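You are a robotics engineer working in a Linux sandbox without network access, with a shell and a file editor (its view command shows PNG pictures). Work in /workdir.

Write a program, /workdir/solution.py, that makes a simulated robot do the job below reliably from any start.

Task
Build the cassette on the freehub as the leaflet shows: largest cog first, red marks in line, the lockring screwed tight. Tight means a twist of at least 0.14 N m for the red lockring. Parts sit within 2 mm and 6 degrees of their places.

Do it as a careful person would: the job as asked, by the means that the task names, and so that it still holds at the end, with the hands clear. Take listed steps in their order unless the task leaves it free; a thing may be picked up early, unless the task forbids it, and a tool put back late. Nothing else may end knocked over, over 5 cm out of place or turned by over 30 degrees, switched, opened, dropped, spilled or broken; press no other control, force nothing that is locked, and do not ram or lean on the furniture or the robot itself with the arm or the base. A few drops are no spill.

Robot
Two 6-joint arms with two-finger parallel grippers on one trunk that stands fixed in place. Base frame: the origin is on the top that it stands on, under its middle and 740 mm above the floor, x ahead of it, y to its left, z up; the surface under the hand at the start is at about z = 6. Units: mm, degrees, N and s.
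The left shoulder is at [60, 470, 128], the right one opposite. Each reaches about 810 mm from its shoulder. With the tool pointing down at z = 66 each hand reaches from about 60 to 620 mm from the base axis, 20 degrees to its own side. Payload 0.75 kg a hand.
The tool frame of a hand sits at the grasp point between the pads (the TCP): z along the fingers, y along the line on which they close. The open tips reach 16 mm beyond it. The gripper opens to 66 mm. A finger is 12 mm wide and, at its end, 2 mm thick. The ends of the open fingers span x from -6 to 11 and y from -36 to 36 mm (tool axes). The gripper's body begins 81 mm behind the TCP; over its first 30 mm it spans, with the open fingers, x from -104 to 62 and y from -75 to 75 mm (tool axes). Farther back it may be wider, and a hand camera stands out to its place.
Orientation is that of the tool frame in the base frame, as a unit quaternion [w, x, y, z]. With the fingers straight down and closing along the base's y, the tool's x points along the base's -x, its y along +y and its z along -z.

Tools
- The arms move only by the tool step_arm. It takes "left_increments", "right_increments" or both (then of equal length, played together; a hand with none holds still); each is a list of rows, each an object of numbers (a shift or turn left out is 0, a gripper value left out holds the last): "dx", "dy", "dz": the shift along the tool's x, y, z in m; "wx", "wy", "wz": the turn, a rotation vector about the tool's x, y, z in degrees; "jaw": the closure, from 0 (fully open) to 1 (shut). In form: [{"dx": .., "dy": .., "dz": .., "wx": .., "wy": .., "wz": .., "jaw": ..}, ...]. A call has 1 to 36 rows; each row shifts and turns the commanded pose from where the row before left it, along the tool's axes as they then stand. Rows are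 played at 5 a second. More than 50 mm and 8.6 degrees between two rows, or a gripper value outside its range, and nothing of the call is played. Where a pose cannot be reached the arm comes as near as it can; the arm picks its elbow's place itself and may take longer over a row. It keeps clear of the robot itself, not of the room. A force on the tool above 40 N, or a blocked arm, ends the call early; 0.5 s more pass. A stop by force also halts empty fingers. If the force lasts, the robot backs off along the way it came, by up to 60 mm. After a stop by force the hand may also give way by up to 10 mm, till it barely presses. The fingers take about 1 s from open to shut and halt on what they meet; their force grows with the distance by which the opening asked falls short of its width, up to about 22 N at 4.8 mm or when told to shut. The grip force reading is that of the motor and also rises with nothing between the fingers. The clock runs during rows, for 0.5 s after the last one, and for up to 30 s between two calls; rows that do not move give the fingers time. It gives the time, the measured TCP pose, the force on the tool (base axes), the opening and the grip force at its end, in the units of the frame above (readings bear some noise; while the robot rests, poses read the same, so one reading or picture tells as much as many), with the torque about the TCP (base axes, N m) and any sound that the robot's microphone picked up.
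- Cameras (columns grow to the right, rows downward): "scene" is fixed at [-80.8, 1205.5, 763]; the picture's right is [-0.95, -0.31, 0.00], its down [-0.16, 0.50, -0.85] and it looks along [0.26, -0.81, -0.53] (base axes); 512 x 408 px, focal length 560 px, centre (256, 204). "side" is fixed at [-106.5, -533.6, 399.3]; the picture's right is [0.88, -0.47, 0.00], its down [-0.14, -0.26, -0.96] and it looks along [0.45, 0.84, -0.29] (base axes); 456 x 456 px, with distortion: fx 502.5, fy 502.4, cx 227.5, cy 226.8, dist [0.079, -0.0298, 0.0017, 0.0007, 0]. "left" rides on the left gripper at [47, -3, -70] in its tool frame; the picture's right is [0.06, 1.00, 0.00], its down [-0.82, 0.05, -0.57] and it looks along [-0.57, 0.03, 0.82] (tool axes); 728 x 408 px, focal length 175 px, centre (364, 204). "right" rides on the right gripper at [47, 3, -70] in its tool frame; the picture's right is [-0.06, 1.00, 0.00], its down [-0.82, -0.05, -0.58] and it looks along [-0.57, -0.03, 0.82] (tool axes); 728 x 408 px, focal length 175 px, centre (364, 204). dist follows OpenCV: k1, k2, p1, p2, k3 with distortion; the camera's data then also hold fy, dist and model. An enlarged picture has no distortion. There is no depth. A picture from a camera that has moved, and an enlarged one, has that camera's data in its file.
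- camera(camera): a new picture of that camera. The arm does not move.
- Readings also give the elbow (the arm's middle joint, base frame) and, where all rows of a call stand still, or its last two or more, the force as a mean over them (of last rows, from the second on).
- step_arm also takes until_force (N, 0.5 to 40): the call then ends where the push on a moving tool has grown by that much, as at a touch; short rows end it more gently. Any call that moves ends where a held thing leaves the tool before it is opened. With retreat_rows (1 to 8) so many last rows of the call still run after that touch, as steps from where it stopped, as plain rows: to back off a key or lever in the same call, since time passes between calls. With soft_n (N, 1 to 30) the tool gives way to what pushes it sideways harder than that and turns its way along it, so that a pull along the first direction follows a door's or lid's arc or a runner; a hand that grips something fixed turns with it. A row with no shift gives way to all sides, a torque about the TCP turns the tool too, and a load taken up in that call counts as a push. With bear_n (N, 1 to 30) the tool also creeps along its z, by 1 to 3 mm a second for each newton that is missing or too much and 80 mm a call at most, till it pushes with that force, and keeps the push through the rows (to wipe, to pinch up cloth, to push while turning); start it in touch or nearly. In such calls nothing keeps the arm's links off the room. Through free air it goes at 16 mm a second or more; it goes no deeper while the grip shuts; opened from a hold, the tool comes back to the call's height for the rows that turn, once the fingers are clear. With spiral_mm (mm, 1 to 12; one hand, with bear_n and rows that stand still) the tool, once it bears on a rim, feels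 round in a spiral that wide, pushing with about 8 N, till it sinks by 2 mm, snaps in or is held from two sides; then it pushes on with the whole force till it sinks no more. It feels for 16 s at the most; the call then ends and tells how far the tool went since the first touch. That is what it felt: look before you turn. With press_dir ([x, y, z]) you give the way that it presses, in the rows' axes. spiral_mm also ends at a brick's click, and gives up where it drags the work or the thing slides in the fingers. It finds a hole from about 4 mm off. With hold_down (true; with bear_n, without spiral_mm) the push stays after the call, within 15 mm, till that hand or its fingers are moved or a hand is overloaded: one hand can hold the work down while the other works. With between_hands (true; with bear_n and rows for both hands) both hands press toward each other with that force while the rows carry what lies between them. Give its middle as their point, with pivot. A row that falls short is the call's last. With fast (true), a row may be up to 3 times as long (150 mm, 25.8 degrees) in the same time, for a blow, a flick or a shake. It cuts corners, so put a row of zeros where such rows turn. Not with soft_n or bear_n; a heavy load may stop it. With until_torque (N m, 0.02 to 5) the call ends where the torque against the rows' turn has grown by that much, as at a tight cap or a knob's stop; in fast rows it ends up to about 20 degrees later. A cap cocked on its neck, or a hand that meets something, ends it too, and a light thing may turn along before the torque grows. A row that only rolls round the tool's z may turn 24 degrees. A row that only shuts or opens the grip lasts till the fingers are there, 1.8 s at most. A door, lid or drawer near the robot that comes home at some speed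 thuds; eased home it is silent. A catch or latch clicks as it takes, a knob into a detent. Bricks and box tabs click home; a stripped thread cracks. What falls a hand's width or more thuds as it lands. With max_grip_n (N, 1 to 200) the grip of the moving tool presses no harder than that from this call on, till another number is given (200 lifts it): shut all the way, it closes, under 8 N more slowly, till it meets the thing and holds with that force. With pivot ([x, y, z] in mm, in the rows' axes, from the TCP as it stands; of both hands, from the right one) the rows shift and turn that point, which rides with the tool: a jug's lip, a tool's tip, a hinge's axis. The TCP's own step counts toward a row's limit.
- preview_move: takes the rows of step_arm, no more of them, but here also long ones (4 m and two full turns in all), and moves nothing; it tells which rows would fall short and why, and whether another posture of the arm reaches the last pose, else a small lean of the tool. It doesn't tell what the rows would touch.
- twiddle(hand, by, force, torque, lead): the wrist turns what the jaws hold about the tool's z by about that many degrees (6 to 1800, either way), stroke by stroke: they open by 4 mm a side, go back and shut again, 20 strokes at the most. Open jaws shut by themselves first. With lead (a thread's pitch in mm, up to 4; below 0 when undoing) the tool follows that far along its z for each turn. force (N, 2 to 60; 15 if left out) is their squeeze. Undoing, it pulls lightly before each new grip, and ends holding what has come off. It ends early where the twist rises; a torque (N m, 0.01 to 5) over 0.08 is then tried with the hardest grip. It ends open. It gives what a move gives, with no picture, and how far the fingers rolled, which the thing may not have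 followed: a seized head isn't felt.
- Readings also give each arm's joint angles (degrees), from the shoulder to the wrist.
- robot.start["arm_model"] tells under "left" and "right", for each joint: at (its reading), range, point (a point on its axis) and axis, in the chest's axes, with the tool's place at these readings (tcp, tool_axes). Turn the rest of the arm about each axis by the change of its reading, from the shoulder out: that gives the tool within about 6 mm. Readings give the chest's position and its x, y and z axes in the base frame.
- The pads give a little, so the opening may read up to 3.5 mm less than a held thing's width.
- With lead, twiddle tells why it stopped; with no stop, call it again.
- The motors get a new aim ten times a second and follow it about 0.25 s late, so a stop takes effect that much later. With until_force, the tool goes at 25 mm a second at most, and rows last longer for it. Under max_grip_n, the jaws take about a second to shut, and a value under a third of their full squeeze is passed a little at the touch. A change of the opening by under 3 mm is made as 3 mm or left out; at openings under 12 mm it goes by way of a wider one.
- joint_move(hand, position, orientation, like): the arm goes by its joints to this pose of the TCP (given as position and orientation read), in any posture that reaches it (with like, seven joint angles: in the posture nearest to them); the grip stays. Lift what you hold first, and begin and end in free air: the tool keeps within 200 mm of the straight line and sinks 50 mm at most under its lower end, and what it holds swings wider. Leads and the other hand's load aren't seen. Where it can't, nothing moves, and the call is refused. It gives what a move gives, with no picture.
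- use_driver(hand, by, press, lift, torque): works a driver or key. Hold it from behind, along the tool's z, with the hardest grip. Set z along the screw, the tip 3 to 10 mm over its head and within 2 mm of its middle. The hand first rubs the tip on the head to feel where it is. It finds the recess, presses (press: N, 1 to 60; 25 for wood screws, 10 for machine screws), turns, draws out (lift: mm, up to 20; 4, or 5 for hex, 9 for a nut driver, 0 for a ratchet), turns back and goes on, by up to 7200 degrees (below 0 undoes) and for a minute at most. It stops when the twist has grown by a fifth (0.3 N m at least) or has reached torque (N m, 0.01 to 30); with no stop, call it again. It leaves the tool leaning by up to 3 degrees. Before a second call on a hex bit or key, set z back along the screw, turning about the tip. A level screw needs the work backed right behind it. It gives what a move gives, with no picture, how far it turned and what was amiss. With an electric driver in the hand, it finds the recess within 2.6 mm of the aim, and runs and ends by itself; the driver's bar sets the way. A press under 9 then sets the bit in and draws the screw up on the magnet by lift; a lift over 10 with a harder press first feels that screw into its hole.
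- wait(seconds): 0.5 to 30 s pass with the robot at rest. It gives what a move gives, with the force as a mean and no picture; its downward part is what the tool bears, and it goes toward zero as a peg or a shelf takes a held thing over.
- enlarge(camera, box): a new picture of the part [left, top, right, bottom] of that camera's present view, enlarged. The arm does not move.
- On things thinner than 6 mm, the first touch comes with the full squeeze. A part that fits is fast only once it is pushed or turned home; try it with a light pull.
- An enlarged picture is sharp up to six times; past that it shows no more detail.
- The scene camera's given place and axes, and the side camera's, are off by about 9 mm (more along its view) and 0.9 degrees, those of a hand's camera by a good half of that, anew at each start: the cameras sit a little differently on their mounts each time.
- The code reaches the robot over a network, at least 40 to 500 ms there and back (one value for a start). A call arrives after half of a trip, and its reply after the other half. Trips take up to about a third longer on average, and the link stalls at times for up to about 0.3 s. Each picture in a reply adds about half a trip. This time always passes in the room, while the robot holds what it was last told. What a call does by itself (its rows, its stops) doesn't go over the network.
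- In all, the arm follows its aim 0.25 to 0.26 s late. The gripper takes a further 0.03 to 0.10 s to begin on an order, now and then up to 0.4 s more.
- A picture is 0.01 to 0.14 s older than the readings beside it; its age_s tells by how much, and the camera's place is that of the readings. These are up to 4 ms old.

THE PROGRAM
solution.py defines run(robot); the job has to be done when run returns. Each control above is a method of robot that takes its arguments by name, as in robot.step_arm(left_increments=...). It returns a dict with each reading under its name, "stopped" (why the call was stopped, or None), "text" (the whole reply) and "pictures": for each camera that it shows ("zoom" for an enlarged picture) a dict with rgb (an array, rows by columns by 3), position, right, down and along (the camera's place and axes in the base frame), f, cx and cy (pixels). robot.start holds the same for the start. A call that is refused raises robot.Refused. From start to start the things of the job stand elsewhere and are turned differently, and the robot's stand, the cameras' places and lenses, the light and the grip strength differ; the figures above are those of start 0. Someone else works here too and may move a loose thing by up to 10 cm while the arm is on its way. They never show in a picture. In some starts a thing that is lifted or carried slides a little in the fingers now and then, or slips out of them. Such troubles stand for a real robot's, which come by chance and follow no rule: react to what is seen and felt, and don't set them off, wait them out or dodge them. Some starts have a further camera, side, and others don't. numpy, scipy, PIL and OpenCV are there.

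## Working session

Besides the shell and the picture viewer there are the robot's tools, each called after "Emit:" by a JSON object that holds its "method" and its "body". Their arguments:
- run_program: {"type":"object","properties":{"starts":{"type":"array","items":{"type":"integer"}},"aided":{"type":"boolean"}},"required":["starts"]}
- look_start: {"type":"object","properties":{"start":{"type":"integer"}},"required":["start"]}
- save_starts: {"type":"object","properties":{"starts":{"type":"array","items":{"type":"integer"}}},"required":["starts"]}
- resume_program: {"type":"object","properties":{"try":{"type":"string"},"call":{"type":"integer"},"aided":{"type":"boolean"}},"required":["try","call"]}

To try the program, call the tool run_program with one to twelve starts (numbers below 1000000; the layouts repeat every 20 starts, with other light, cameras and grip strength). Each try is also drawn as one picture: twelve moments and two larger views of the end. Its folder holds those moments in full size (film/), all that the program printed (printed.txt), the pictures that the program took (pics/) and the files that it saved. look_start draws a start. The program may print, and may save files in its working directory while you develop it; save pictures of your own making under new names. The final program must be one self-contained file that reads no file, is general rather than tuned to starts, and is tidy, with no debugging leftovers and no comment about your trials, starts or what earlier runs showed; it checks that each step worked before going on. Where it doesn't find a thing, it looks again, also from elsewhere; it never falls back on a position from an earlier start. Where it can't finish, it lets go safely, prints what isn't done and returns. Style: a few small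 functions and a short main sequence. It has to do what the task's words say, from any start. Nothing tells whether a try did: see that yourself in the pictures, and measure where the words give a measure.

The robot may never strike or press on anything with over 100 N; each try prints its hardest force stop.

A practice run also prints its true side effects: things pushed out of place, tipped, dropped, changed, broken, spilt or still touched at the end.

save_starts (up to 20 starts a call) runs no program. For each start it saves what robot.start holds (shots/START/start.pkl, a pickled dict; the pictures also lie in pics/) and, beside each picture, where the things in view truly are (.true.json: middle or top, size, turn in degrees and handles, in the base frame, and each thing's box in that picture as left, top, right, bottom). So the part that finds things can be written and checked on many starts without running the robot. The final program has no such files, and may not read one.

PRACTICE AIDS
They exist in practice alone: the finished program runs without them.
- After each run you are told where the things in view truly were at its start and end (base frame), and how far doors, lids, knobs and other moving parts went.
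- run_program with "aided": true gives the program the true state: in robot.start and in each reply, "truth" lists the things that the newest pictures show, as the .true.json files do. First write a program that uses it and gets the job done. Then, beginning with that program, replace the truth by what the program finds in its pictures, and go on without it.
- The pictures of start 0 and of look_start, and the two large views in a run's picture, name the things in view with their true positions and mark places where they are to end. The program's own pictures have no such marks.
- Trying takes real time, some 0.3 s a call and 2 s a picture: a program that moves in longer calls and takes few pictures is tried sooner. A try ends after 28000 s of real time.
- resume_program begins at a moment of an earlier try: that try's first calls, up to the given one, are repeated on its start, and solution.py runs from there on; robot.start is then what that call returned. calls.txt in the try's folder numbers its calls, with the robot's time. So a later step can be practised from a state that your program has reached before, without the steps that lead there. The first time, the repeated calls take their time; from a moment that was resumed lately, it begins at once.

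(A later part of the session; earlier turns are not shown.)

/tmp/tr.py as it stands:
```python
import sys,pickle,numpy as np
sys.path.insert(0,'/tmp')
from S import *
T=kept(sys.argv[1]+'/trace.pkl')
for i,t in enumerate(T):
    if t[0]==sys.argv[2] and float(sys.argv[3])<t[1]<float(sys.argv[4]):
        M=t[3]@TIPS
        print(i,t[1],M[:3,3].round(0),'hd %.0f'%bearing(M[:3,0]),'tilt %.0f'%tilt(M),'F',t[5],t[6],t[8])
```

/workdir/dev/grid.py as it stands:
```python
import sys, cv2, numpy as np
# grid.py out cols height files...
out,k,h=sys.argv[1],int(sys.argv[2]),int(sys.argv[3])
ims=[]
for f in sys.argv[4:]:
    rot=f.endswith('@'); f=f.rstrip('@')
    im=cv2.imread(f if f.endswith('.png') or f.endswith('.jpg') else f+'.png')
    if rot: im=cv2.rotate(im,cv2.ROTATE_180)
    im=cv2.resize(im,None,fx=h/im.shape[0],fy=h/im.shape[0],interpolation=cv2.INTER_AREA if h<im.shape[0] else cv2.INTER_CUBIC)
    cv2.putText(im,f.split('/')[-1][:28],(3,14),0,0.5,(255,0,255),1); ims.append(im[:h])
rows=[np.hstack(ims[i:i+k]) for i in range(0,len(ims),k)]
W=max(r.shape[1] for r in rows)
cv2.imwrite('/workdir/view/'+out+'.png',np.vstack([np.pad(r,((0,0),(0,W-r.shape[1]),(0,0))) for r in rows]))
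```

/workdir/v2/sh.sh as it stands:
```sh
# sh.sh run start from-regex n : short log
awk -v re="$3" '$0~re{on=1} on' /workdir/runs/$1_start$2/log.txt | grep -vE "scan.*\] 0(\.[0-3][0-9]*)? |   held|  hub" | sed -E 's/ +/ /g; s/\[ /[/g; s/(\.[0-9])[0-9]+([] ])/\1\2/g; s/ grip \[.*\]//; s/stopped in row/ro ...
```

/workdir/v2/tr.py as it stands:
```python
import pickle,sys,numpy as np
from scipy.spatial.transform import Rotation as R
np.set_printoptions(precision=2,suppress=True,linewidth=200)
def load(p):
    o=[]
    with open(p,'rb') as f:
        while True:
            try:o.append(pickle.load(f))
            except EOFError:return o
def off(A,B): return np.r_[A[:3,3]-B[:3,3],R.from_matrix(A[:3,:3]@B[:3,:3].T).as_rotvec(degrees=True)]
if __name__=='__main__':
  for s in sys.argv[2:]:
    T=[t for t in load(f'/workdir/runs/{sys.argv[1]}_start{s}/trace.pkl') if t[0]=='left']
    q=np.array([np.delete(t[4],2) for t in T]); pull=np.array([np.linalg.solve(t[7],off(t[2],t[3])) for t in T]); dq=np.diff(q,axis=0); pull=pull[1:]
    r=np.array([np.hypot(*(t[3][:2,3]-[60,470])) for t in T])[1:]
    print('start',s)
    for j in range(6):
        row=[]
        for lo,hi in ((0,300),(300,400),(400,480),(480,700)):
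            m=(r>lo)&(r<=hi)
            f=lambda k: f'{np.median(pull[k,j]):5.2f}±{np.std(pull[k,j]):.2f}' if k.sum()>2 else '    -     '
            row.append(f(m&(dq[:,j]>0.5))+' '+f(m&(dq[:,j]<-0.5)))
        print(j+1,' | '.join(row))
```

Emit:
{"method": "run_program", "body": {"starts": [30,31,32,33,34,35,36,37,38,39]}}

```text
start 30: the program ran to its end; ended at 2870 s after 1500 calls; force stops 0; side effects: none; picture: runs/045_start30/film.png
truly, at the start (base frame, mm): gold base shim middle [295.0, 30.0, 21.0], turned -90.0 degrees; nineteen-tooth cog middle [245.0, 355.0, 21.0], turned -98.0 degrees; black cog spacer middle [225.0, 100.0, 21.0], turned -90.0 degrees; eighteen-tooth cog middle [454.0, 146.0, 21.0], turned -96.0 degrees; black cog spacer middle [225.0, 30.0, 21.0], turned -90.0 degrees; seventeen-tooth cog middle [350.0, 465.0, 21.0], turned -84.0 degrees; black cog spacer middle [225.0, -40.0, 21.0], turned -90.0 degrees; sixteen-tooth cog middle [455.0, 355.0, 21.0], turned -94.0 degrees; black cog spacer middle [295.0, 100.0, 21.0], turned -90.0 degrees; fifteen-tooth cog middle [455.0, 45.0, 21.0], turned -87.0 degrees; black cog spacer middle [295.0, -40.0, 21.0], turned -90.0 degrees; fourteen-tooth cog middle [455.0, 465.0, 21.0], turned -97.0 degrees; black cog spacer middle [365.0, 100.0, 21.0], turned -90.0 degrees; thirteen-tooth cog middle [245.0, 465.0, 21.0], turned -90.0 degrees; black cog spacer middle [365.0, 30.0, 21.0], turned -90.0 degrees; twelve-tooth cog middle [350.0, 355.0, 21.0], turned -83.0 degrees
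truly, at the end (base frame, mm): gold base shim middle [310.0, 215.0, 35.0], turned -89.0 degrees; nineteen-tooth cog middle [310.0, 215.0, 37.0], turned -90.0 degrees; black cog spacer middle [310.0, 215.0, 68.0], turned -91.0 degrees; eighteen-tooth cog middle [310.0, 215.0, 41.0], turned -90.0 degrees; black cog spacer middle [310.0, 215.0, 59.0], turned -90.0 degrees; seventeen-tooth cog middle [310.0, 215.0, 45.0], turned -90.0 degrees; black cog spacer middle [310.0, 215.0, 51.0], turned -91.0 degrees; sixteen-tooth cog middle [310.0, 215.0, 49.0], turned -90.0 degrees; black cog spacer middle [310.0, 215.0, 63.0], turned -91.0 degrees; fifteen-tooth cog middle [310.0, 215.0, 53.0], turned -90.0 degrees; black cog spacer middle [310.0, 215.0, 43.0], turned -76.0 degrees; fourteen-tooth cog middle [310.0, 215.0, 57.0], turned -90.0 degrees; black cog spacer middle [311.0, 215.0, 55.0], turned -95.0 degrees; thirteen-tooth cog middle [310.0, 215.0, 61.0], turned -90.0 degrees; black cog spacer middle [310.0, 215.0, 47.0], turned -91.0 degrees; twelve-tooth cog middle [310.0, 215.0, 66.0], turned -90.0 degrees

start 31: the program ran to its end; ended at 2837 s after 1572 calls; force stops 3, the hardest at 40 N; side effects: none; picture: runs/045_start31/film.png
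truly, at the start (base frame, mm): gold base shim middle [295.0, 30.0, 21.0], turned -90.0 degrees; nineteen-tooth cog middle [245.0, 355.0, 21.0], turned -98.0 degrees; black cog spacer middle [225.0, 100.0, 21.0], turned -90.0 degrees; eighteen-tooth cog middle [455.0, 145.0, 21.0], turned -91.0 degrees; black cog spacer middle [225.0, 30.0, 21.0], turned -90.0 degrees; seventeen-tooth cog middle [350.0, 465.0, 21.0], turned -84.0 degrees; black cog spacer middle [225.0, -40.0, 21.0], turned -90.0 degrees; sixteen-tooth cog middle [455.0, 355.0, 21.0], turned -94.0 degrees; black cog spacer middle [295.0, 100.0, 21.0], turned -90.0 degrees; fifteen-tooth cog middle [455.0, 45.0, 21.0], turned -87.0 degrees; black cog spacer middle [295.0, -40.0, 21.0], turned -90.0 degrees; fourteen-tooth cog middle [455.0, 465.0, 21.0], turned -97.0 degrees; black cog spacer middle [365.0, 100.0, 21.0], turned -90.0 degrees; thirteen-tooth cog middle [245.0, 465.0, 21.0], turned -90.0 degrees; black cog spacer middle [365.0, 30.0, 21.0], turned -90.0 degrees; twelve-tooth cog middle [350.0, 355.0, 21.0], turned -83.0 degrees
truly, at the end (base frame, mm): gold base shim middle [310.0, 215.0, 35.0], turned -95.0 degrees; nineteen-tooth cog middle [310.0, 215.0, 37.0], turned -90.0 degrees; black cog spacer middle [310.0, 215.0, 68.0], turned -90.0 degrees; eighteen-tooth cog middle [310.0, 215.0, 41.0], turned -90.0 degrees; black cog spacer middle [310.0, 215.0, 59.0], turned -90.0 degrees; seventeen-tooth cog middle [310.0, 215.0, 45.0], turned -90.0 degrees; black cog spacer middle [310.0, 215.0, 51.0], turned -100.0 degrees; sixteen-tooth cog middle [310.0, 215.0, 49.0], turned -90.0 degrees; black cog spacer middle [310.0, 215.0, 63.0], turned -90.0 degrees; fifteen-tooth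 cog middle [310.0, 215.0, 53.0], turned -90.0 degrees; black cog spacer middle [310.0, 216.0, 43.0], turned 65.0 degrees; fourteen-tooth cog middle [310.0, 215.0, 57.0], turned -90.0 degrees; black cog spacer middle [310.0, 215.0, 55.0], turned -89.0 degrees; thirteen-tooth cog middle [310.0, 215.0, 61.0], turned -90.0 degrees; black cog spacer middle [310.0, 215.0, 47.0], turned -104.0 degrees; twelve-tooth cog middle [310.0, 215.0, 66.0], turned -90.0 degrees

start 32: the program ran to its end; ended at 1781 s after 1235 calls; force stops 0; side effects: none; picture: runs/045_start32/film.png
truly, at the start (base frame, mm): gold base shim middle [295.0, 30.0, 21.0], turned -90.0 degrees; nineteen-tooth cog middle [245.0, 355.0, 21.0], turned -98.0 degrees; black cog spacer middle [225.0, 100.0, 21.0], turned -90.0 degrees; eighteen-tooth cog middle [455.0, 145.0, 21.0], turned -91.0 degrees; black cog spacer middle [225.0, 30.0, 21.0], turned -90.0 degrees; seventeen-tooth cog middle [350.0, 465.0, 21.0], turned -84.0 degrees; black cog spacer middle [225.0, -40.0, 21.0], turned -90.0 degrees; sixteen-tooth cog middle [455.0, 355.0, 21.0], turned -94.0 degrees; black cog spacer middle [295.0, 100.0, 21.0], turned -90.0 degrees; fifteen-tooth cog middle [455.0, 45.0, 21.0], turned -87.0 degrees; black cog spacer middle [295.0, -40.0, 21.0], turned -90.0 degrees; fourteen-tooth cog middle [455.0, 465.0, 21.0], turned -97.0 degrees; black cog spacer middle [365.0, 100.0, 21.0], turned -90.0 degrees; thirteen-tooth cog middle [245.0, 465.0, 21.0], turned -90.0 degrees; black cog spacer middle [365.0, 30.0, 21.0], turned -90.0 degrees; twelve-tooth cog middle [350.0, 355.0, 21.0], turned -83.0 degrees
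truly, at the end (base frame, mm): gold base shim middle [310.0, 215.0, 35.0], turned -90.0 degrees; nineteen-tooth cog middle [310.0, 215.0, 37.0], turned -90.0 degrees; black cog spacer middle [310.0, 215.0, 68.0], turned -90.0 degrees; eighteen-tooth cog middle [310.0, 215.0, 41.0], turned -90.0 degrees; black cog spacer middle [310.0, 215.0, 59.0], turned -96.0 degrees; seventeen-tooth cog middle [310.0, 215.0, 45.0], turned -90.0 degrees; black cog spacer middle [310.0, 215.0, 47.0], turned -97.0 degrees; sixteen-tooth cog middle [310.0, 215.0, 49.0], turned -90.0 degrees; black cog spacer middle [310.0, 215.0, 63.0], turned -90.0 degrees; fifteen-tooth cog middle [310.0, 215.0, 53.0], turned -90.0 degrees; black cog spacer middle [310.0, 215.0, 43.0], turned -76.0 degrees; fourteen-tooth cog middle [310.0, 215.0, 57.0], turned -90.0 degrees; black cog spacer middle [310.0, 215.0, 55.0], turned -95.0 degrees; thirteen-tooth cog middle [310.0, 215.0, 61.0], turned -90.0 degrees; black cog spacer middle [310.0, 215.0, 51.0], turned -94.0 degrees; twelve-tooth cog middle [310.0, 215.0, 66.0], turned -90.0 degrees

start 33: the program ran to its end; ended at 2865 s after 1656 calls; force stops 0; side effects: none; picture: runs/045_start33/film.png
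truly, at the start (base frame, mm): gold base shim middle [245.0, 30.0, 21.0], turned -90.0 degrees; nineteen-tooth cog middle [195.0, 355.0, 21.0], turned -98.0 degrees; black cog spacer middle [175.0, 100.0, 21.0], turned -90.0 degrees; eighteen-tooth cog middle [405.0, 146.0, 21.0], turned -83.0 degrees; black cog spacer middle [175.0, 30.0, 21.0], turned -90.0 degrees; seventeen-tooth cog middle [300.0, 465.0, 21.0], turned -84.0 degrees; black cog spacer middle [175.0, -40.0, 21.0], turned -90.0 degrees; sixteen-tooth cog middle [405.0, 355.0, 21.0], turned -94.0 degrees; black cog spacer middle [245.0, 100.0, 21.0], turned -90.0 degrees; fifteen-tooth cog middle [405.0, 45.0, 21.0], turned -87.0 degrees; black cog spacer middle [245.0, -40.0, 21.0], turned -90.0 degrees; fourteen-tooth cog middle [405.0, 465.0, 21.0], turned -97.0 degrees; black cog spacer middle [315.0, 100.0, 21.0], turned -90.0 degrees; thirteen-tooth cog middle [195.0, 465.0, 21.0], turned -90.0 degrees; black cog spacer middle [315.0, 30.0, 21.0], turned -90.0 degrees; twelve-tooth cog middle [300.0, 355.0, 21.0], turned -83.0 degrees
truly, at the end (base frame, mm): gold base shim middle [260.0, 215.0, 35.0], turned -95.0 degrees; nineteen-tooth cog middle [260.0, 215.0, 37.0], turned -90.0 degrees; black cog spacer middle [260.0, 215.0, 68.0], turned -88.0 degrees; eighteen-tooth cog middle [260.0, 215.0, 41.0], turned -90.0 degrees; black cog spacer middle [260.0, 215.0, 55.0], turned -91.0 degrees; seventeen-tooth cog middle [260.0, 215.0, 45.0], turned -91.0 degrees; black cog spacer middle [260.0, 215.0, 47.0], turned -94.0 degrees; sixteen-tooth cog middle [260.0, 215.0, 49.0], turned -90.0 degrees; black cog spacer middle [260.0, 215.0, 63.0], turned -89.0 degrees; fifteen-tooth cog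 middle [260.0, 215.0, 53.0], turned -91.0 degrees; black cog spacer middle [260.0, 215.0, 43.0], turned -96.0 degrees; fourteen-tooth cog middle [260.0, 215.0, 57.0], turned -90.0 degrees; black cog spacer middle [260.0, 215.0, 59.0], turned -90.0 degrees; thirteen-tooth cog middle [260.0, 215.0, 61.0], turned -90.0 degrees; black cog spacer middle [261.0, 215.0, 51.0], turned -94.0 degrees; twelve-tooth cog middle [260.0, 215.0, 66.0], turned -89.0 degrees
The cassette is not finished: the way of the right hand is blocked.

start 34: the program ran to its end; ended at 2152 s after 1342 calls; force stops 0; side effects: none; picture: runs/045_start34/film.png
truly, at the start (base frame, mm): gold base shim middle [295.0, 30.0, 21.0], turned -90.0 degrees; nineteen-tooth cog middle [245.0, 355.0, 21.0], turned -98.0 degrees; black cog spacer middle [225.0, 100.0, 21.0], turned -90.0 degrees; eighteen-tooth cog middle [455.0, 145.0, 21.0], turned -91.0 degrees; black cog spacer middle [225.0, 30.0, 21.0], turned -90.0 degrees; seventeen-tooth cog middle [350.0, 465.0, 21.0], turned -84.0 degrees; black cog spacer middle [225.0, -40.0, 21.0], turned -90.0 degrees; sixteen-tooth cog middle [455.0, 355.0, 21.0], turned -94.0 degrees; black cog spacer middle [295.0, 100.0, 21.0], turned -90.0 degrees; fifteen-tooth cog middle [455.0, 45.0, 21.0], turned -87.0 degrees; black cog spacer middle [295.0, -40.0, 21.0], turned -90.0 degrees; fourteen-tooth cog middle [455.0, 465.0, 21.0], turned -97.0 degrees; black cog spacer middle [365.0, 100.0, 21.0], turned -90.0 degrees; thirteen-tooth cog middle [245.0, 465.0, 21.0], turned -90.0 degrees; black cog spacer middle [365.0, 30.0, 21.0], turned -90.0 degrees; twelve-tooth cog middle [350.0, 355.0, 21.0], turned -83.0 degrees
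truly, at the end (base frame, mm): gold base shim middle [310.0, 215.0, 35.0], turned -93.0 degrees; nineteen-tooth cog middle [310.0, 215.0, 37.0], turned -90.0 degrees; black cog spacer middle [310.0, 215.0, 68.0], turned -94.0 degrees; eighteen-tooth cog middle [310.0, 215.0, 41.0], turned -90.0 degrees; black cog spacer middle [310.0, 215.0, 59.0], turned -92.0 degrees; seventeen-tooth cog middle [310.0, 215.0, 45.0], turned -90.0 degrees; black cog spacer middle [311.0, 215.0, 47.0], turned -94.0 degrees; sixteen-tooth cog middle [310.0, 215.0, 49.0], turned -90.0 degrees; black cog spacer middle [310.0, 215.0, 63.0], turned -93.0 degrees; fifteen-tooth cog middle [310.0, 215.0, 53.0], turned -90.0 degrees; black cog spacer middle [310.0, 215.0, 43.0], turned -76.0 degrees; fourteen-tooth cog middle [310.0, 215.0, 57.0], turned -90.0 degrees; black cog spacer middle [311.0, 215.0, 55.0], turned -92.0 degrees; thirteen-tooth cog middle [310.0, 215.0, 61.0], turned -89.0 degrees; black cog spacer middle [310.0, 215.0, 51.0], turned -102.0 degrees; twelve-tooth cog middle [310.0, 215.0, 66.0], turned -90.0 degrees

start 35: the program ran to its end; ended at 1379 s after 744 calls; force stops 0; side effects: none; picture: runs/045_start35/film.png
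truly, at the start (base frame, mm): gold base shim middle [295.0, 30.0, 21.0], turned -90.0 degrees; nineteen-tooth cog middle [245.0, 355.0, 21.0], turned -98.0 degrees; black cog spacer middle [225.0, 100.0, 21.0], turned -90.0 degrees; eighteen-tooth cog middle [455.0, 145.0, 21.0], turned -91.0 degrees; black cog spacer middle [225.0, 30.0, 21.0], turned -90.0 degrees; seventeen-tooth cog middle [350.0, 465.0, 21.0], turned -84.0 degrees; black cog spacer middle [225.0, -40.0, 21.0], turned -90.0 degrees; sixteen-tooth cog middle [455.0, 355.0, 21.0], turned -94.0 degrees; black cog spacer middle [295.0, 100.0, 21.0], turned -90.0 degrees; fifteen-tooth cog middle [455.0, 45.0, 21.0], turned -87.0 degrees; black cog spacer middle [295.0, -40.0, 21.0], turned -90.0 degrees; fourteen-tooth cog middle [455.0, 465.0, 21.0], turned -97.0 degrees; black cog spacer middle [365.0, 100.0, 21.0], turned -90.0 degrees; thirteen-tooth cog middle [245.0, 465.0, 21.0], turned -90.0 degrees; black cog spacer middle [365.0, 30.0, 21.0], turned -90.0 degrees; twelve-tooth cog middle [350.0, 355.0, 21.0], turned -83.0 degrees
truly, at the end (base frame, mm): gold base shim middle [310.0, 215.0, 35.0], turned -72.0 degrees; nineteen-tooth cog middle [310.0, 215.0, 37.0], turned -90.0 degrees; black cog spacer middle [225.0, 100.0, 21.0], turned -90.0 degrees; eighteen-tooth cog middle [310.0, 215.0, 41.0], turned -91.0 degrees; black cog spacer middle [225.0, 30.0, 21.0], turned -90.0 degrees; seventeen-tooth cog middle [352.0, 469.0, 21.0], turned -94.0 degrees; black cog spacer middle [225.0, -40.0, 21.0], turned -90.0 degrees; sixteen-tooth cog middle [455.0, 355.0, 21.0], turned -94.0 degrees; black cog spacer middle [295.0, 100.0, 21.0], turned -90.0 degrees; fifteen-tooth cog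 middle [455.0, 45.0, 21.0], turned -87.0 degrees; black cog spacer middle [310.0, 215.0, 43.0], turned -102.0 degrees; fourteen-tooth cog middle [455.0, 465.0, 21.0], turned -97.0 degrees; black cog spacer middle [365.0, 100.0, 21.0], turned -90.0 degrees; thirteen-tooth cog middle [245.0, 465.0, 21.0], turned -90.0 degrees; black cog spacer middle [365.0, 30.0, 21.0], turned -90.0 degrees; twelve-tooth cog middle [350.0, 355.0, 21.0], turned -83.0 degrees
The cassette is not finished: the 17-tooth cog does not go on.

start 36: the program ran to its end; ended at 2242 s after 1471 calls; force stops 0; side effects: none; picture: runs/045_start36/film.png
truly, at the start (base frame, mm): gold base shim middle [295.0, 30.0, 21.0], turned -90.0 degrees; nineteen-tooth cog middle [245.0, 355.0, 21.0], turned -98.0 degrees; black cog spacer middle [225.0, 100.0, 21.0], turned -90.0 degrees; eighteen-tooth cog middle [455.0, 145.0, 21.0], turned -91.0 degrees; black cog spacer middle [225.0, 30.0, 21.0], turned -90.0 degrees; seventeen-tooth cog middle [350.0, 465.0, 21.0], turned -84.0 degrees; black cog spacer middle [225.0, -40.0, 21.0], turned -90.0 degrees; sixteen-tooth cog middle [455.0, 355.0, 21.0], turned -94.0 degrees; black cog spacer middle [295.0, 100.0, 21.0], turned -90.0 degrees; fifteen-tooth cog middle [455.0, 45.0, 21.0], turned -87.0 degrees; black cog spacer middle [295.0, -40.0, 21.0], turned -90.0 degrees; fourteen-tooth cog middle [455.0, 465.0, 21.0], turned -97.0 degrees; black cog spacer middle [365.0, 100.0, 21.0], turned -90.0 degrees; thirteen-tooth cog middle [245.0, 466.0, 21.0], turned -91.0 degrees; black cog spacer middle [365.0, 30.0, 21.0], turned -90.0 degrees; twelve-tooth cog middle [350.0, 355.0, 21.0], turned -83.0 degrees
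truly, at the end (base frame, mm): gold base shim middle [310.0, 215.0, 35.0], turned -94.0 degrees; nineteen-tooth cog middle [310.0, 215.0, 37.0], turned -90.0 degrees; black cog spacer middle [310.0, 215.0, 68.0], turned -91.0 degrees; eighteen-tooth cog middle [310.0, 215.0, 41.0], turned -89.0 degrees; black cog spacer middle [310.0, 215.0, 59.0], turned -92.0 degrees; seventeen-tooth cog middle [310.0, 215.0, 45.0], turned -90.0 degrees; black cog spacer middle [310.0, 215.0, 51.0], turned -99.0 degrees; sixteen-tooth cog middle [310.0, 215.0, 49.0], turned -91.0 degrees; black cog spacer middle [310.0, 215.0, 63.0], turned -90.0 degrees; fifteen-tooth cog middle [310.0, 215.0, 53.0], turned -90.0 degrees; black cog spacer middle [310.0, 215.0, 43.0], turned -75.0 degrees; fourteen-tooth cog middle [310.0, 215.0, 57.0], turned -90.0 degrees; black cog spacer middle [310.0, 215.0, 55.0], turned -89.0 degrees; thirteen-tooth cog middle [310.0, 215.0, 61.0], turned -90.0 degrees; black cog spacer middle [310.0, 215.0, 47.0], turned -92.0 degrees; twelve-tooth cog middle [310.0, 215.0, 66.0], turned -90.0 degrees
The cassette is not finished: the lockring is not in sight.

start 37: the program ran to its end; ended at 2519 s after 1554 calls; force stops 1, the hardest at 46 N; side effects: none; picture: runs/045_start37/film.png
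truly, at the start (base frame, mm): gold base shim middle [295.0, 30.0, 21.0], turned -90.0 degrees; nineteen-tooth cog middle [245.0, 355.0, 21.0], turned -98.0 degrees; black cog spacer middle [225.0, 100.0, 21.0], turned -90.0 degrees; eighteen-tooth cog middle [455.0, 145.0, 21.0], turned -91.0 degrees; black cog spacer middle [225.0, 30.0, 21.0], turned -90.0 degrees; seventeen-tooth cog middle [350.0, 465.0, 21.0], turned -84.0 degrees; black cog spacer middle [225.0, -40.0, 21.0], turned -90.0 degrees; sixteen-tooth cog middle [455.0, 355.0, 21.0], turned -94.0 degrees; black cog spacer middle [295.0, 100.0, 21.0], turned -90.0 degrees; fifteen-tooth cog middle [455.0, 45.0, 21.0], turned -87.0 degrees; black cog spacer middle [295.0, -40.0, 21.0], turned -90.0 degrees; fourteen-tooth cog middle [455.0, 465.0, 21.0], turned -97.0 degrees; black cog spacer middle [365.0, 100.0, 21.0], turned -90.0 degrees; thirteen-tooth cog middle [245.0, 465.0, 21.0], turned -90.0 degrees; black cog spacer middle [365.0, 30.0, 21.0], turned -90.0 degrees; twelve-tooth cog middle [350.0, 355.0, 21.0], turned -83.0 degrees
truly, at the end (base frame, mm): gold base shim middle [310.0, 215.0, 35.0], turned -118.0 degrees; nineteen-tooth cog middle [310.0, 215.0, 37.0], turned -90.0 degrees; black cog spacer middle [310.0, 215.0, 68.0], turned -90.0 degrees; eighteen-tooth cog middle [310.0, 215.0, 41.0], turned -90.0 degrees; black cog spacer middle [310.0, 215.0, 59.0], turned -92.0 degrees; seventeen-tooth cog middle [310.0, 215.0, 45.0], turned -90.0 degrees; black cog spacer middle [310.0, 215.0, 51.0], turned -98.0 degrees; sixteen-tooth cog middle [310.0, 215.0, 49.0], turned -91.0 degrees; black cog spacer middle [310.0, 215.0, 63.0], turned -90.0 degrees; fifteen-tooth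 cog middle [310.0, 215.0, 53.0], turned -90.0 degrees; black cog spacer middle [310.0, 215.0, 43.0], turned -90.0 degrees; fourteen-tooth cog middle [310.0, 215.0, 57.0], turned -90.0 degrees; black cog spacer middle [310.0, 215.0, 55.0], turned -92.0 degrees; thirteen-tooth cog middle [310.0, 215.0, 61.0], turned -90.0 degrees; black cog spacer middle [310.0, 215.0, 47.0], turned -117.0 degrees; twelve-tooth cog middle [310.0, 215.0, 66.0], turned -90.0 degrees

start 38: the program ran to its end; ended at 3114 s after 1758 calls; force stops 0; side effects: none; picture: runs/045_start38/film.png
truly, at the start (base frame, mm): gold base shim middle [295.0, 30.0, 21.0], turned -90.0 degrees; nineteen-tooth cog middle [245.0, 355.0, 21.0], turned -98.0 degrees; black cog spacer middle [225.0, 100.0, 21.0], turned -90.0 degrees; eighteen-tooth cog middle [455.0, 145.0, 21.0], turned -91.0 degrees; black cog spacer middle [225.0, 30.0, 21.0], turned -90.0 degrees; seventeen-tooth cog middle [350.0, 465.0, 21.0], turned -84.0 degrees; black cog spacer middle [225.0, -40.0, 21.0], turned -90.0 degrees; sixteen-tooth cog middle [455.0, 355.0, 21.0], turned -94.0 degrees; black cog spacer middle [295.0, 100.0, 21.0], turned -90.0 degrees; fifteen-tooth cog middle [455.0, 45.0, 21.0], turned -87.0 degrees; black cog spacer middle [295.0, -40.0, 21.0], turned -90.0 degrees; fourteen-tooth cog middle [455.0, 465.0, 21.0], turned -97.0 degrees; black cog spacer middle [365.0, 100.0, 21.0], turned -90.0 degrees; thirteen-tooth cog middle [245.0, 465.0, 21.0], turned -90.0 degrees; black cog spacer middle [365.0, 30.0, 21.0], turned -90.0 degrees; twelve-tooth cog middle [350.0, 355.0, 21.0], turned -83.0 degrees
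truly, at the end (base frame, mm): gold base shim middle [310.0, 215.0, 35.0], turned -94.0 degrees; nineteen-tooth cog middle [310.0, 215.0, 37.0], turned -90.0 degrees; black cog spacer middle [310.0, 215.0, 68.0], turned -90.0 degrees; eighteen-tooth cog middle [310.0, 215.0, 41.0], turned -89.0 degrees; black cog spacer middle [310.0, 215.0, 59.0], turned -90.0 degrees; seventeen-tooth cog middle [310.0, 215.0, 45.0], turned -90.0 degrees; black cog spacer middle [310.0, 215.0, 47.0], turned -93.0 degrees; sixteen-tooth cog middle [310.0, 215.0, 49.0], turned -90.0 degrees; black cog spacer middle [310.0, 215.0, 63.0], turned -90.0 degrees; fifteen-tooth cog middle [310.0, 215.0, 53.0], turned -91.0 degrees; black cog spacer middle [310.0, 215.0, 43.0], turned -70.0 degrees; fourteen-tooth cog middle [310.0, 215.0, 57.0], turned -91.0 degrees; black cog spacer middle [310.0, 215.0, 55.0], turned -91.0 degrees; thirteen-tooth cog middle [310.0, 215.0, 61.0], turned -90.0 degrees; black cog spacer middle [310.0, 215.0, 51.0], turned -90.0 degrees; twelve-tooth cog middle [310.0, 215.0, 66.0], turned -90.0 degrees

start 39: the program ran to its end; ended at 2408 s after 1484 calls; force stops 0; side effects: none; picture: runs/045_start39/film.png
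truly, at the start (base frame, mm): gold base shim middle [295.0, 30.0, 21.0], turned -90.0 degrees; nineteen-tooth cog middle [245.0, 355.0, 21.0], turned -98.0 degrees; black cog spacer middle [225.0, 100.0, 21.0], turned -90.0 degrees; eighteen-tooth cog middle [455.0, 145.0, 21.0], turned -91.0 degrees; black cog spacer middle [225.0, 30.0, 21.0], turned -90.0 degrees; seventeen-tooth cog middle [350.0, 465.0, 21.0], turned -84.0 degrees; black cog spacer middle [225.0, -40.0, 21.0], turned -90.0 degrees; sixteen-tooth cog middle [455.0, 355.0, 21.0], turned -94.0 degrees; black cog spacer middle [295.0, 100.0, 21.0], turned -90.0 degrees; fifteen-tooth cog middle [455.0, 45.0, 21.0], turned -87.0 degrees; black cog spacer middle [295.0, -40.0, 21.0], turned -90.0 degrees; fourteen-tooth cog middle [455.0, 465.0, 21.0], turned -97.0 degrees; black cog spacer middle [365.0, 100.0, 21.0], turned -90.0 degrees; thirteen-tooth cog middle [245.0, 465.0, 21.0], turned -90.0 degrees; black cog spacer middle [365.0, 30.0, 21.0], turned -90.0 degrees; twelve-tooth cog middle [350.0, 355.0, 21.0], turned -83.0 degrees
truly, at the end (base frame, mm): gold base shim middle [310.0, 215.0, 35.0], turned -96.0 degrees; nineteen-tooth cog middle [310.0, 215.0, 37.0], turned -90.0 degrees; black cog spacer middle [310.0, 215.0, 68.0], turned -90.0 degrees; eighteen-tooth cog middle [310.0, 215.0, 41.0], turned -90.0 degrees; black cog spacer middle [310.0, 215.0, 59.0], turned -90.0 degrees; seventeen-tooth cog middle [310.0, 215.0, 45.0], turned -90.0 degrees; black cog spacer middle [310.0, 215.0, 51.0], turned -94.0 degrees; sixteen-tooth cog middle [310.0, 215.0, 49.0], turned -90.0 degrees; black cog spacer middle [310.0, 215.0, 63.0], turned -90.0 degrees; fifteen-tooth cog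 middle [310.0, 215.0, 53.0], turned -90.0 degrees; black cog spacer middle [310.0, 215.0, 43.0], turned -73.0 degrees; fourteen-tooth cog middle [310.0, 215.0, 57.0], turned -90.0 degrees; black cog spacer middle [310.0, 215.0, 55.0], turned -90.0 degrees; thirteen-tooth cog middle [310.0, 215.0, 61.0], turned -90.0 degrees; black cog spacer middle [310.0, 215.0, 47.0], turned -93.0 degrees; twelve-tooth cog middle [310.0, 215.0, 66.0], turned -90.0 degrees
```

```bash
cd /workdir; python v2/sm.py 045 q | cut -c1-330
```

```text
== 045_start30
go✓ 
19 c55 | z4.4 m0.16k1 s0.12#15 H(0,0,-2,t10)0.98 PRESS s0.99#17
sp✓ 
18 c191 | z3.2 m0.09k2 s0.88#30
sp✓ 
17 c325 | z4.4 m0.20k3 s0.82#43
sp✓ 
16 c464 | z1.1 m0.20k2 s0.13#56 H(0,-0,-1,t12)0.92 PRESS s0.82#58
sp✓ 15✓ sp✓ 14✓ sp✓ 13✓ sp✓ 
12 c986 z8.6 m0.13k2 s0.21#106 H(0,0,-2,t11)0.74 PRESS s0.71#108
sp✓ 11✓ 
lo c1152 scan0.61#121 z8.5 m0.30k3 DROP TQ TQ

DONE 2861.5 1296

== 045_start31
go✓ 
19 c64 | z4.1/t4 m0.07k2 s0.99#15
sp✓ 
18 c180 | z3.5 m0.11k3 s0.83#28

sp c258 STOP:d): the force on the too NOGRIP | foun0#31 scan0.99#32 NOGRIP | NOGRIP | NOGRIP | STOP:d): the force on the too NOGRIP | STOP:d): the force on the too z-0.1/t6 m0.23k2 s0.31#46

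17 c403 | z5.1 m0.19k1 s0.07#53 H(-0,-1,-1,t14)0.94 PRESS s0.8#55
sp✓ 
16 c511 | z5.2 m0.08k3 s0.75#68

sp c593 near0.54#70 z7.4/t28 m0.13k4 s0.33#75
15✓ sp✓ 14✓ sp✓ 13✓ sp✓ 12✓ sp✓ 
11 c1131 near0.62#125 z4.6 m0.18k2 s0.71#129

lo c1171 scan0.99#148 near0.45#150 near0.45#152 z6.7/t38 SETDOWN z7.4 m0.26k2 TQ

DONE 2829.4 1343

== 045_start32
go✓ 
19 c49 | z4.2 m0.22k1 s0.99#15
sp✓ 
18 c133 | z4.8 m0.16k2 s0.87#28
sp✓ 
17 c244 | z4.7 m0.14k3 s0.8#41
sp✓ 
16 c380 | z4.1 m0.04k3 s0.11#54 H(-0,0,-5,t9)0.92 PRESS s0.77#56
sp✓ 15✓ 
sp c568 z10.3 m0.24k2 s0.06#74 H(1,1,-6,t15)0.65 SPREAD PRESS s0.29#76
14✓ sp✓ 13✓ sp✓ 12✓ sp✓ 
11 c883 near0.64#114 z2.9 m0.08k2 s0.69#118

lo c918 scan1.08#122 z8.1 m0.39k3 TQ TQ

DONE 1774.4 1042

== 045_start33
go✓ 
19 c61 | z4.5 DROP s0.13#13 H(-3,-2,-36,t17)0.19 SPREAD s0.09#15 H(14,13,-3,t27)0.17 SPREAD s0.07#17 H(9,-4,-6,t45)0.21 | scan0.98#19 z1.6 DROP s0.09#23 H(-4,1,-28,t20)0.21 | scan0.98#25 z2.5 m0.17k2 s0.12#31 H(-0,-0,-5,t9)0.95 PRESS s0.99#33
sp✓ 
18 c243 | z5.5 m0.15k1 s0.81#46
sp✓ 
17 c365 | z4.6 m0.24k2 s0.82#59
sp✓ 
16 c479 | z4.9 m0.05k2 s0.8#72
sp✓ 
15 c574 z11.7 m0.05k3 s0.13#84 H(0,1,-0,t15)0.85 PRESS s0.83#86
sp✓ 14✓ sp✓ 
13 c739 z4.3/t17 SETDOWN s0.11#110 H(-1,3,-10,t9)0.37 | z5.7 m0.19k5 s0.81#117
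sp✓ 12✓ sp✓ 
11 c1312 near0.63#137 DROP NOGRIP | z3.9 m0.04k3 s0.77#143

lo c1383 scan1.0#162 z5.4/t34 LAG LAG LAG

FAILED the way of the right hand is blocked LAG

== 045_start34
go✓ 
19 c52 | z5.0 m0.20k2 s0.99#15
sp✓ 
18 c163 | z4.4 m0.30k7 s0.86#28
sp✓ 
17 c398 | z4.4 m0.14k3 s0.82#41
sp✓ 
16 c508 | z4.8 m0.06k3 s0.8#54
sp✓ 15✓ sp✓ 14✓ sp✓ 13✓ sp✓ 12✓ sp✓ 
11 c927 near0.62#110 z3.6 m0.14k2 s0.68#114

lo c976 scan0.99#132 z5.5/t26 SETDOWN z8.1 m0.29k3 TQ TQ

DONE 2145.1 1131

== 045_start35
go✓ 
19 c76 | NOGRIP | NOGRIP | NOGRIP | z4.6 m0.22k2 s0.99#21
sp✓ 
18 c251 | z5.3 m0.24k2 s0.07#34 H(0,-0,0,t15)0.91 PRESS s0.83#36
sp✓ 
17 c400 | | | | | | | | |

FAILED the 17-tooth cog does not go on

== 045_start36
go✓ 
19 c45 | z3.9 m0.09k3 s1.0#15
sp✓ 
18 c171 | z4.4 m0.08k3 s0.84#28
sp✓ 
17 c312 | z4.8 m0.23k2 s0.85#41
sp✓ 
16 c418 | z3.4 m0.22k2 s0.85#54
sp✓ 15✓ sp✓ 14✓ sp✓ 13✓ sp✓ 12✓ sp✓ 11✓ 
lo c1125 scan0.97#133 z5.5/t28 SETDOWN NOGRIP | foun0.26#139 foun0.31#160 foun0#181 foun0.34#202

FAILED the lockring is not in sight

== 045_start37
go✓ 
19 c62 | z4.3 m0.18k2 s0.99#15

sp c148 z6.8/t15 m0.20k2 s0.06#21 H(1,0,-6,t9)0.69 SPREAD STOP:d): the force on the too PRESS s0.07#23 H(1,-0,-6,t9)0.65 SPREAD PRESS s0.33#25

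18 c256 | z4.2 m0.13k4 s0.83#32
sp✓ 
17 c408 | z4.7 m0.19k3 s0.82#45
sp✓ 
16 c536 | z5.1 m0.19k2 s0.8#58
sp✓ 15✓ sp✓ 14✓ sp✓ 13✓ sp✓ 
12 c1004 z8.4 m0.15k2 s0.33#106 H(-0,0,-1,t13)0.82 PRESS s0.66#108
sp✓ 11✓ 
lo c1172 scan0.98#139 z6.1/t32 SETDOWN z7.7/t3 m0.06k3 TQ TQ

DONE 2512.5 1342

== 045_start38
go✓ 
19 c47 | z4.3 m0.20k2 s0.98#15
sp✓ 
18 c164 | z5.2 m0.16k3 s0.82#28
sp✓ 
17 c349 | z4.3 m2.68k7 s0.09#41 H(-5,0,-1,t31)0.91 SPREAD s0.05#43 H(-2,3,1,t14)0.81 PRESS s0.81#45
sp✓ 
16 c761 | z4.4 m0.09k2 s0.82#58
sp✓ 15✓ sp✓ 14✓ sp✓ 13✓ sp✓ 12✓ sp✓ 11✓ 
lo c1369 scan0.67#129 z6.4/t13 SETDOWN z1.9 m0.34k4 TQ TQ

DONE 3106.9 1545

== 045_start39
go✓ 
19 c63 | z5.6 m0.19k2 s1.0#15
sp✓ 
18 c176 | z3.4/t3 m0.10k3 s0.81#28

sp c261 z11.0/t9 m0.28k3 s0.04#34 H(-0,0,-4,t18)0.94 SPREAD PRESS s0.43#36

17 c321 | z4.9 m0.10k3 s0.75#43
sp✓ 
16 c447 | z5.0 m0.18k1 s0.74#56
sp✓ 15✓ sp✓ 14✓ sp✓ 13✓ sp✓ 12✓ sp✓ 
11 c946 near0.63#112 z6.7 m0.05k2 s0.81#116

lo c1004 scan0.91#117 z8.4/t3 m0.26k7 TQ

DONE 2401.0 1283
```

```bash
cd /workdir; sh v2/sh.sh 045 33 ^lockring 12 130; python /tmp/tr.py runs/045_start33 right 2700 9999 | tail -9 | cut -c1-75; sh v2/sh.sh 045 35 "^17" 18;  sh v2/sh.sh 045 36 ^lockring 16
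```

```text
lockring 0 2759.9 1383 
 scan [563.5 -45.6 4.8 0.3 -1.3 0. ] 1.0 #162
 found [557.9 -35.9 8.8 -0.9 -1.6 0. ] 0.8 #163
 near [558.1 -38.1 10.9 -0.9 -1.4 0.0] 0.8 
 near [557.6 -37.8 11.0 -0.7 -1.6 0.0] 0.9 #164
 down False 7 [0.6 -1.7 0.2] [-2.8 0.1 5.3] 
 lifted [4.4 -0.1 5.3 -4.7 33.3 -9.1 ] 0.9 38.0 #165
 LAG right [-1.4 0.6 -76.4 -0.5 0.3 0.3] [84.7 28.7 115.2 -84.7 122.2 27. ] [-0.3 0.1 5. ] 
 REFUSED it found no way there; nothing moved 
 LAG right [0.4 1. -77.8 0.3 -0.1 0.0] [82.8 28.3 116.6 -85.6 122.9 26.4] [0.2 0.3 4.7] 
 REFUSED it found no way there; nothing moved 
 LAG right [-0.1 0.8 -78.6 0.8 0.0 0.2] [83.4 28.5 117.4 -85.6 123.1 25.8] [-0.1 1.5 5. ] 
1417 2849.9 [ 85.  34. 101.] hd 70 tilt 34 F [-0.1  1.5  5. ] 38.0 go
1418 2850.9 [ 86.  13. 125.] hd 70 tilt 32 F [-0.3  9.5 -3.7] 38.0 travel
1419 2853.9 [86. 12. 82.] hd 70 tilt 33 F [0.3 1.  4.7] 38.0 push
1420 2854.7 [86. 11. 79.] hd 70 tilt 33 F [-0.5 -0.1  4.2] 38.0 play
1421 2856.1 [87.  9. 77.] hd 70 tilt 32 F [ 0.2 -0.3  4. ] 56.2 jaws
1422 2857.1 [87.  6. 83.] hd 70 tilt 31 F [ 0.4  1.7 -7.9] 56.2 push
1423 2858.1 [86.  7. 97.] hd 70 tilt 31 F [-0.2  1.8 -7. ] 56.2 push
1424 2859.4 [86.  8. 99.] hd 70 tilt 31 F [-1.1  6.8 -4.3] 66.1 jaws
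1425 2863.4 [ 294. -331.  238.] hd 0 tilt 1 F [-6.2 -4.2 -6.8] 66.1 go
17-tooth cog 0 903.6 400 
 found [354.1 462.8 20.7 0.4 -4.1 9.7] 1.0 #43
 under [-0.9 -1.5 -0.5 0.0 0.2 -0.3] 
17-tooth cog 1 942.7 421 
 found [352.8 467.2 20.7 -21.9 0.8 4.2] 0.9 #44
 under [-1.1 -0.1 -1.2 0.5 0.1 -0.7] 
17-tooth cog 2 982.0 443 
 found [353.1 467.1 20.9 -21.6 1.3 2.1] 0.9 #45
 under [-0.5 -0.2 -0.9 -0.0 0.2 0.3] 
17-tooth cog 3 1027.7 466 
 found [353.6 467.1 20.8 -21.6 1.7 -0.2] 0.9 #46
 under [-0.3 -0.4 -0.9 -0.0 0.2 -0.4] 
17-tooth cog 4 1077.8 492 
 found [353.9 466.7 21.2 -21.3 2.2 -2.5] 0.9 #47
 under [-1.0 -0.0 -1.1 -0.0 0.1 -0.0] 
17-tooth cog 5 1128.3 519 
 found [353.8 466.9 20.9 -21.2 2.4 -3.3 ] 0.9 #48
 under [-0.6 0.1 -1.0 -0.0 0.1 -0.3 ] 
lockring 0 1909.0 1125 
 scan [546.8 -55.3 4.8 -1.1 -0.4 0. ] 0.9 #133
 found [545.7 -59.2 6.8 0.1 -1.0 0. ] 0.8 #134
 near [544.6 -58.6 8.3 0.6 -0.1 0.0] 0.8 
 near [543.8 -58.7 8.6 0.6 -1.1 -0. ] 0.8 #135
 down False 7 [0.7 -0.7 -0.1] [4. 4.2 -0.5] 
 lifted [5.5 -0.1 5.4 -2.9 28.1 -9.7] 0.9 37.3 #136
 set down [136.3 25.9 10.5 -0.1 -0.0 70.0] [-1. -4.6 0.4] 37.3 
 found [131.9 29.7 11. 0.5 -0.3 70. ] 0.9 #137
 near [131.5 29.2 12.4 1.1 0.8 70. ] 1.1 
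 near [133.9 26.8 13.1 9.9 -5.3 69.7] 0.6 #138
 down False 8.0 [-2.4 -1.9 -1.8] [-0.9 15.3 16.3] 
 no grip 11.1 
lockring 1 2045.0 1193 
 found [115.5 28.1 -3.3 -47.9 2.8 -1.2] 0.2 #139
 found [111.5 27.2 4.7 -46.2 -0.4 0.2] 0.3 #160
```

```bash
cd /workdir; python dev/grid.py out 3 400 runs/045_start33/film/00_0s.png runs/045_start35/044_found.jpg runs/045_start35/047_found.jpg runs/045_start36/137_found.jpg runs/045_start36/138_near.jpg runs/045_start36/139_found.jpg;  python /tmp/tr.py runs/045_start36 left 1990 2050 | cut -c1-75
```

```text
1168 2016.5 [136.  34.  57.] hd -0 tilt 1 F [-0.3 -0.5  5.2] 64.1 go
1169 2017.6 [135.  35.  44.] hd -0 tilt 1 F [-0.4 -2.3  5.1] 64.1 go
1170 2019.4 [135.  36.  43.] hd -0 tilt 1 F [ 1.4 -1.5  3.1] 51.1 jaws
1171 2020.4 [134.  29.  29.] hd 0 tilt 2 F [ 0.4 -0.7  5.8] 51.1 settle
1172 2021.4 [132.  29.  25.] hd 0 tilt 2 F [-0.2  1.   4.1] 51.1 settle
1173 2022.9 [132.  36.  14.] hd -0 tilt 2 F [-0.5 -5.1  7.8] 51.4 settle
1174 2023.9 [132.  34.  13.] hd -0 tilt 3 F [-2.5  8.3  2.8] 51.4 settle
1175 2024.8 [131.  34.  13.] hd 0 tilt 3 F [-1.   7.5  2.1] 51.2 settle
1176 2025.8 [132.  34.  13.] hd -1 tilt 2 F [-1.9  9.8  0.9] 51.4 settle
1177 2027.2 [136.  36.   7.] hd 0 tilt 9 F [-2.3 13.1  2.3] 51.0 settle
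1178 2028.3 [136.  34.   8.] hd 1 tilt 10 F [-3.1 15.8  8.5] 50.2 settle
1179 2029.3 [136.  32.   7.] hd 1 tilt 10 F [-2.2 15.1 15.5] 49.5 settle
1180 2030.3 [136.  31.   7.] hd 1 tilt 10 F [-0.4 13.4 16.8] 49.4 settle
1181 2031.3 [136.  30.   7.] hd 1 tilt 10 F [-1.6 15.9 15.3] 49.5 settle
1182 2032.3 [136.  30.   7.] hd 1 tilt 10 F [-0.9 15.3 16.3] 49.7 settle
1183 2034.0 [133.  23.   4.] hd 0 tilt 8 F [ 1.4 -1.5  7.2] 11.2 jaws
1184 2035.8 [129.  32.   8.] hd 0 tilt 11 F [ 0.4 -2.9 -7.5] 11.1 push
1185 2037.4 [128.  32.  25.] hd 0 tilt 11 F [ 0.7 -0.3 -7.4] 11.1 push
1186 2039.7 [136.  29.  10.] hd 0 tilt 9 F [ 0.3 -5.1  2.9] 11.1 go
1187 2041.4 [136.  29.  10.] hd 0 tilt 9 F [ 1.1 -6.9  0.4] 29.1 jaws
1188 2042.4 [135.  34.  17.] hd 0 tilt 10 F [ 1.1 -1.4 -8.2] 29.1 push
1189 2043.4 [135.  34.  30.] hd 0 tilt 10 F [ 1.3 -1.7 -7.4] 29.1 push
1190 2045.0 [135.  33.  31.] hd 0 tilt 10 F [ 1.1 -7.  -5. ] 66.0 jaws
1191 2047.3 [133.  36.  59.] hd -0 tilt 1 F [ 0.9 -2.1  4.7] 66.0 go
```

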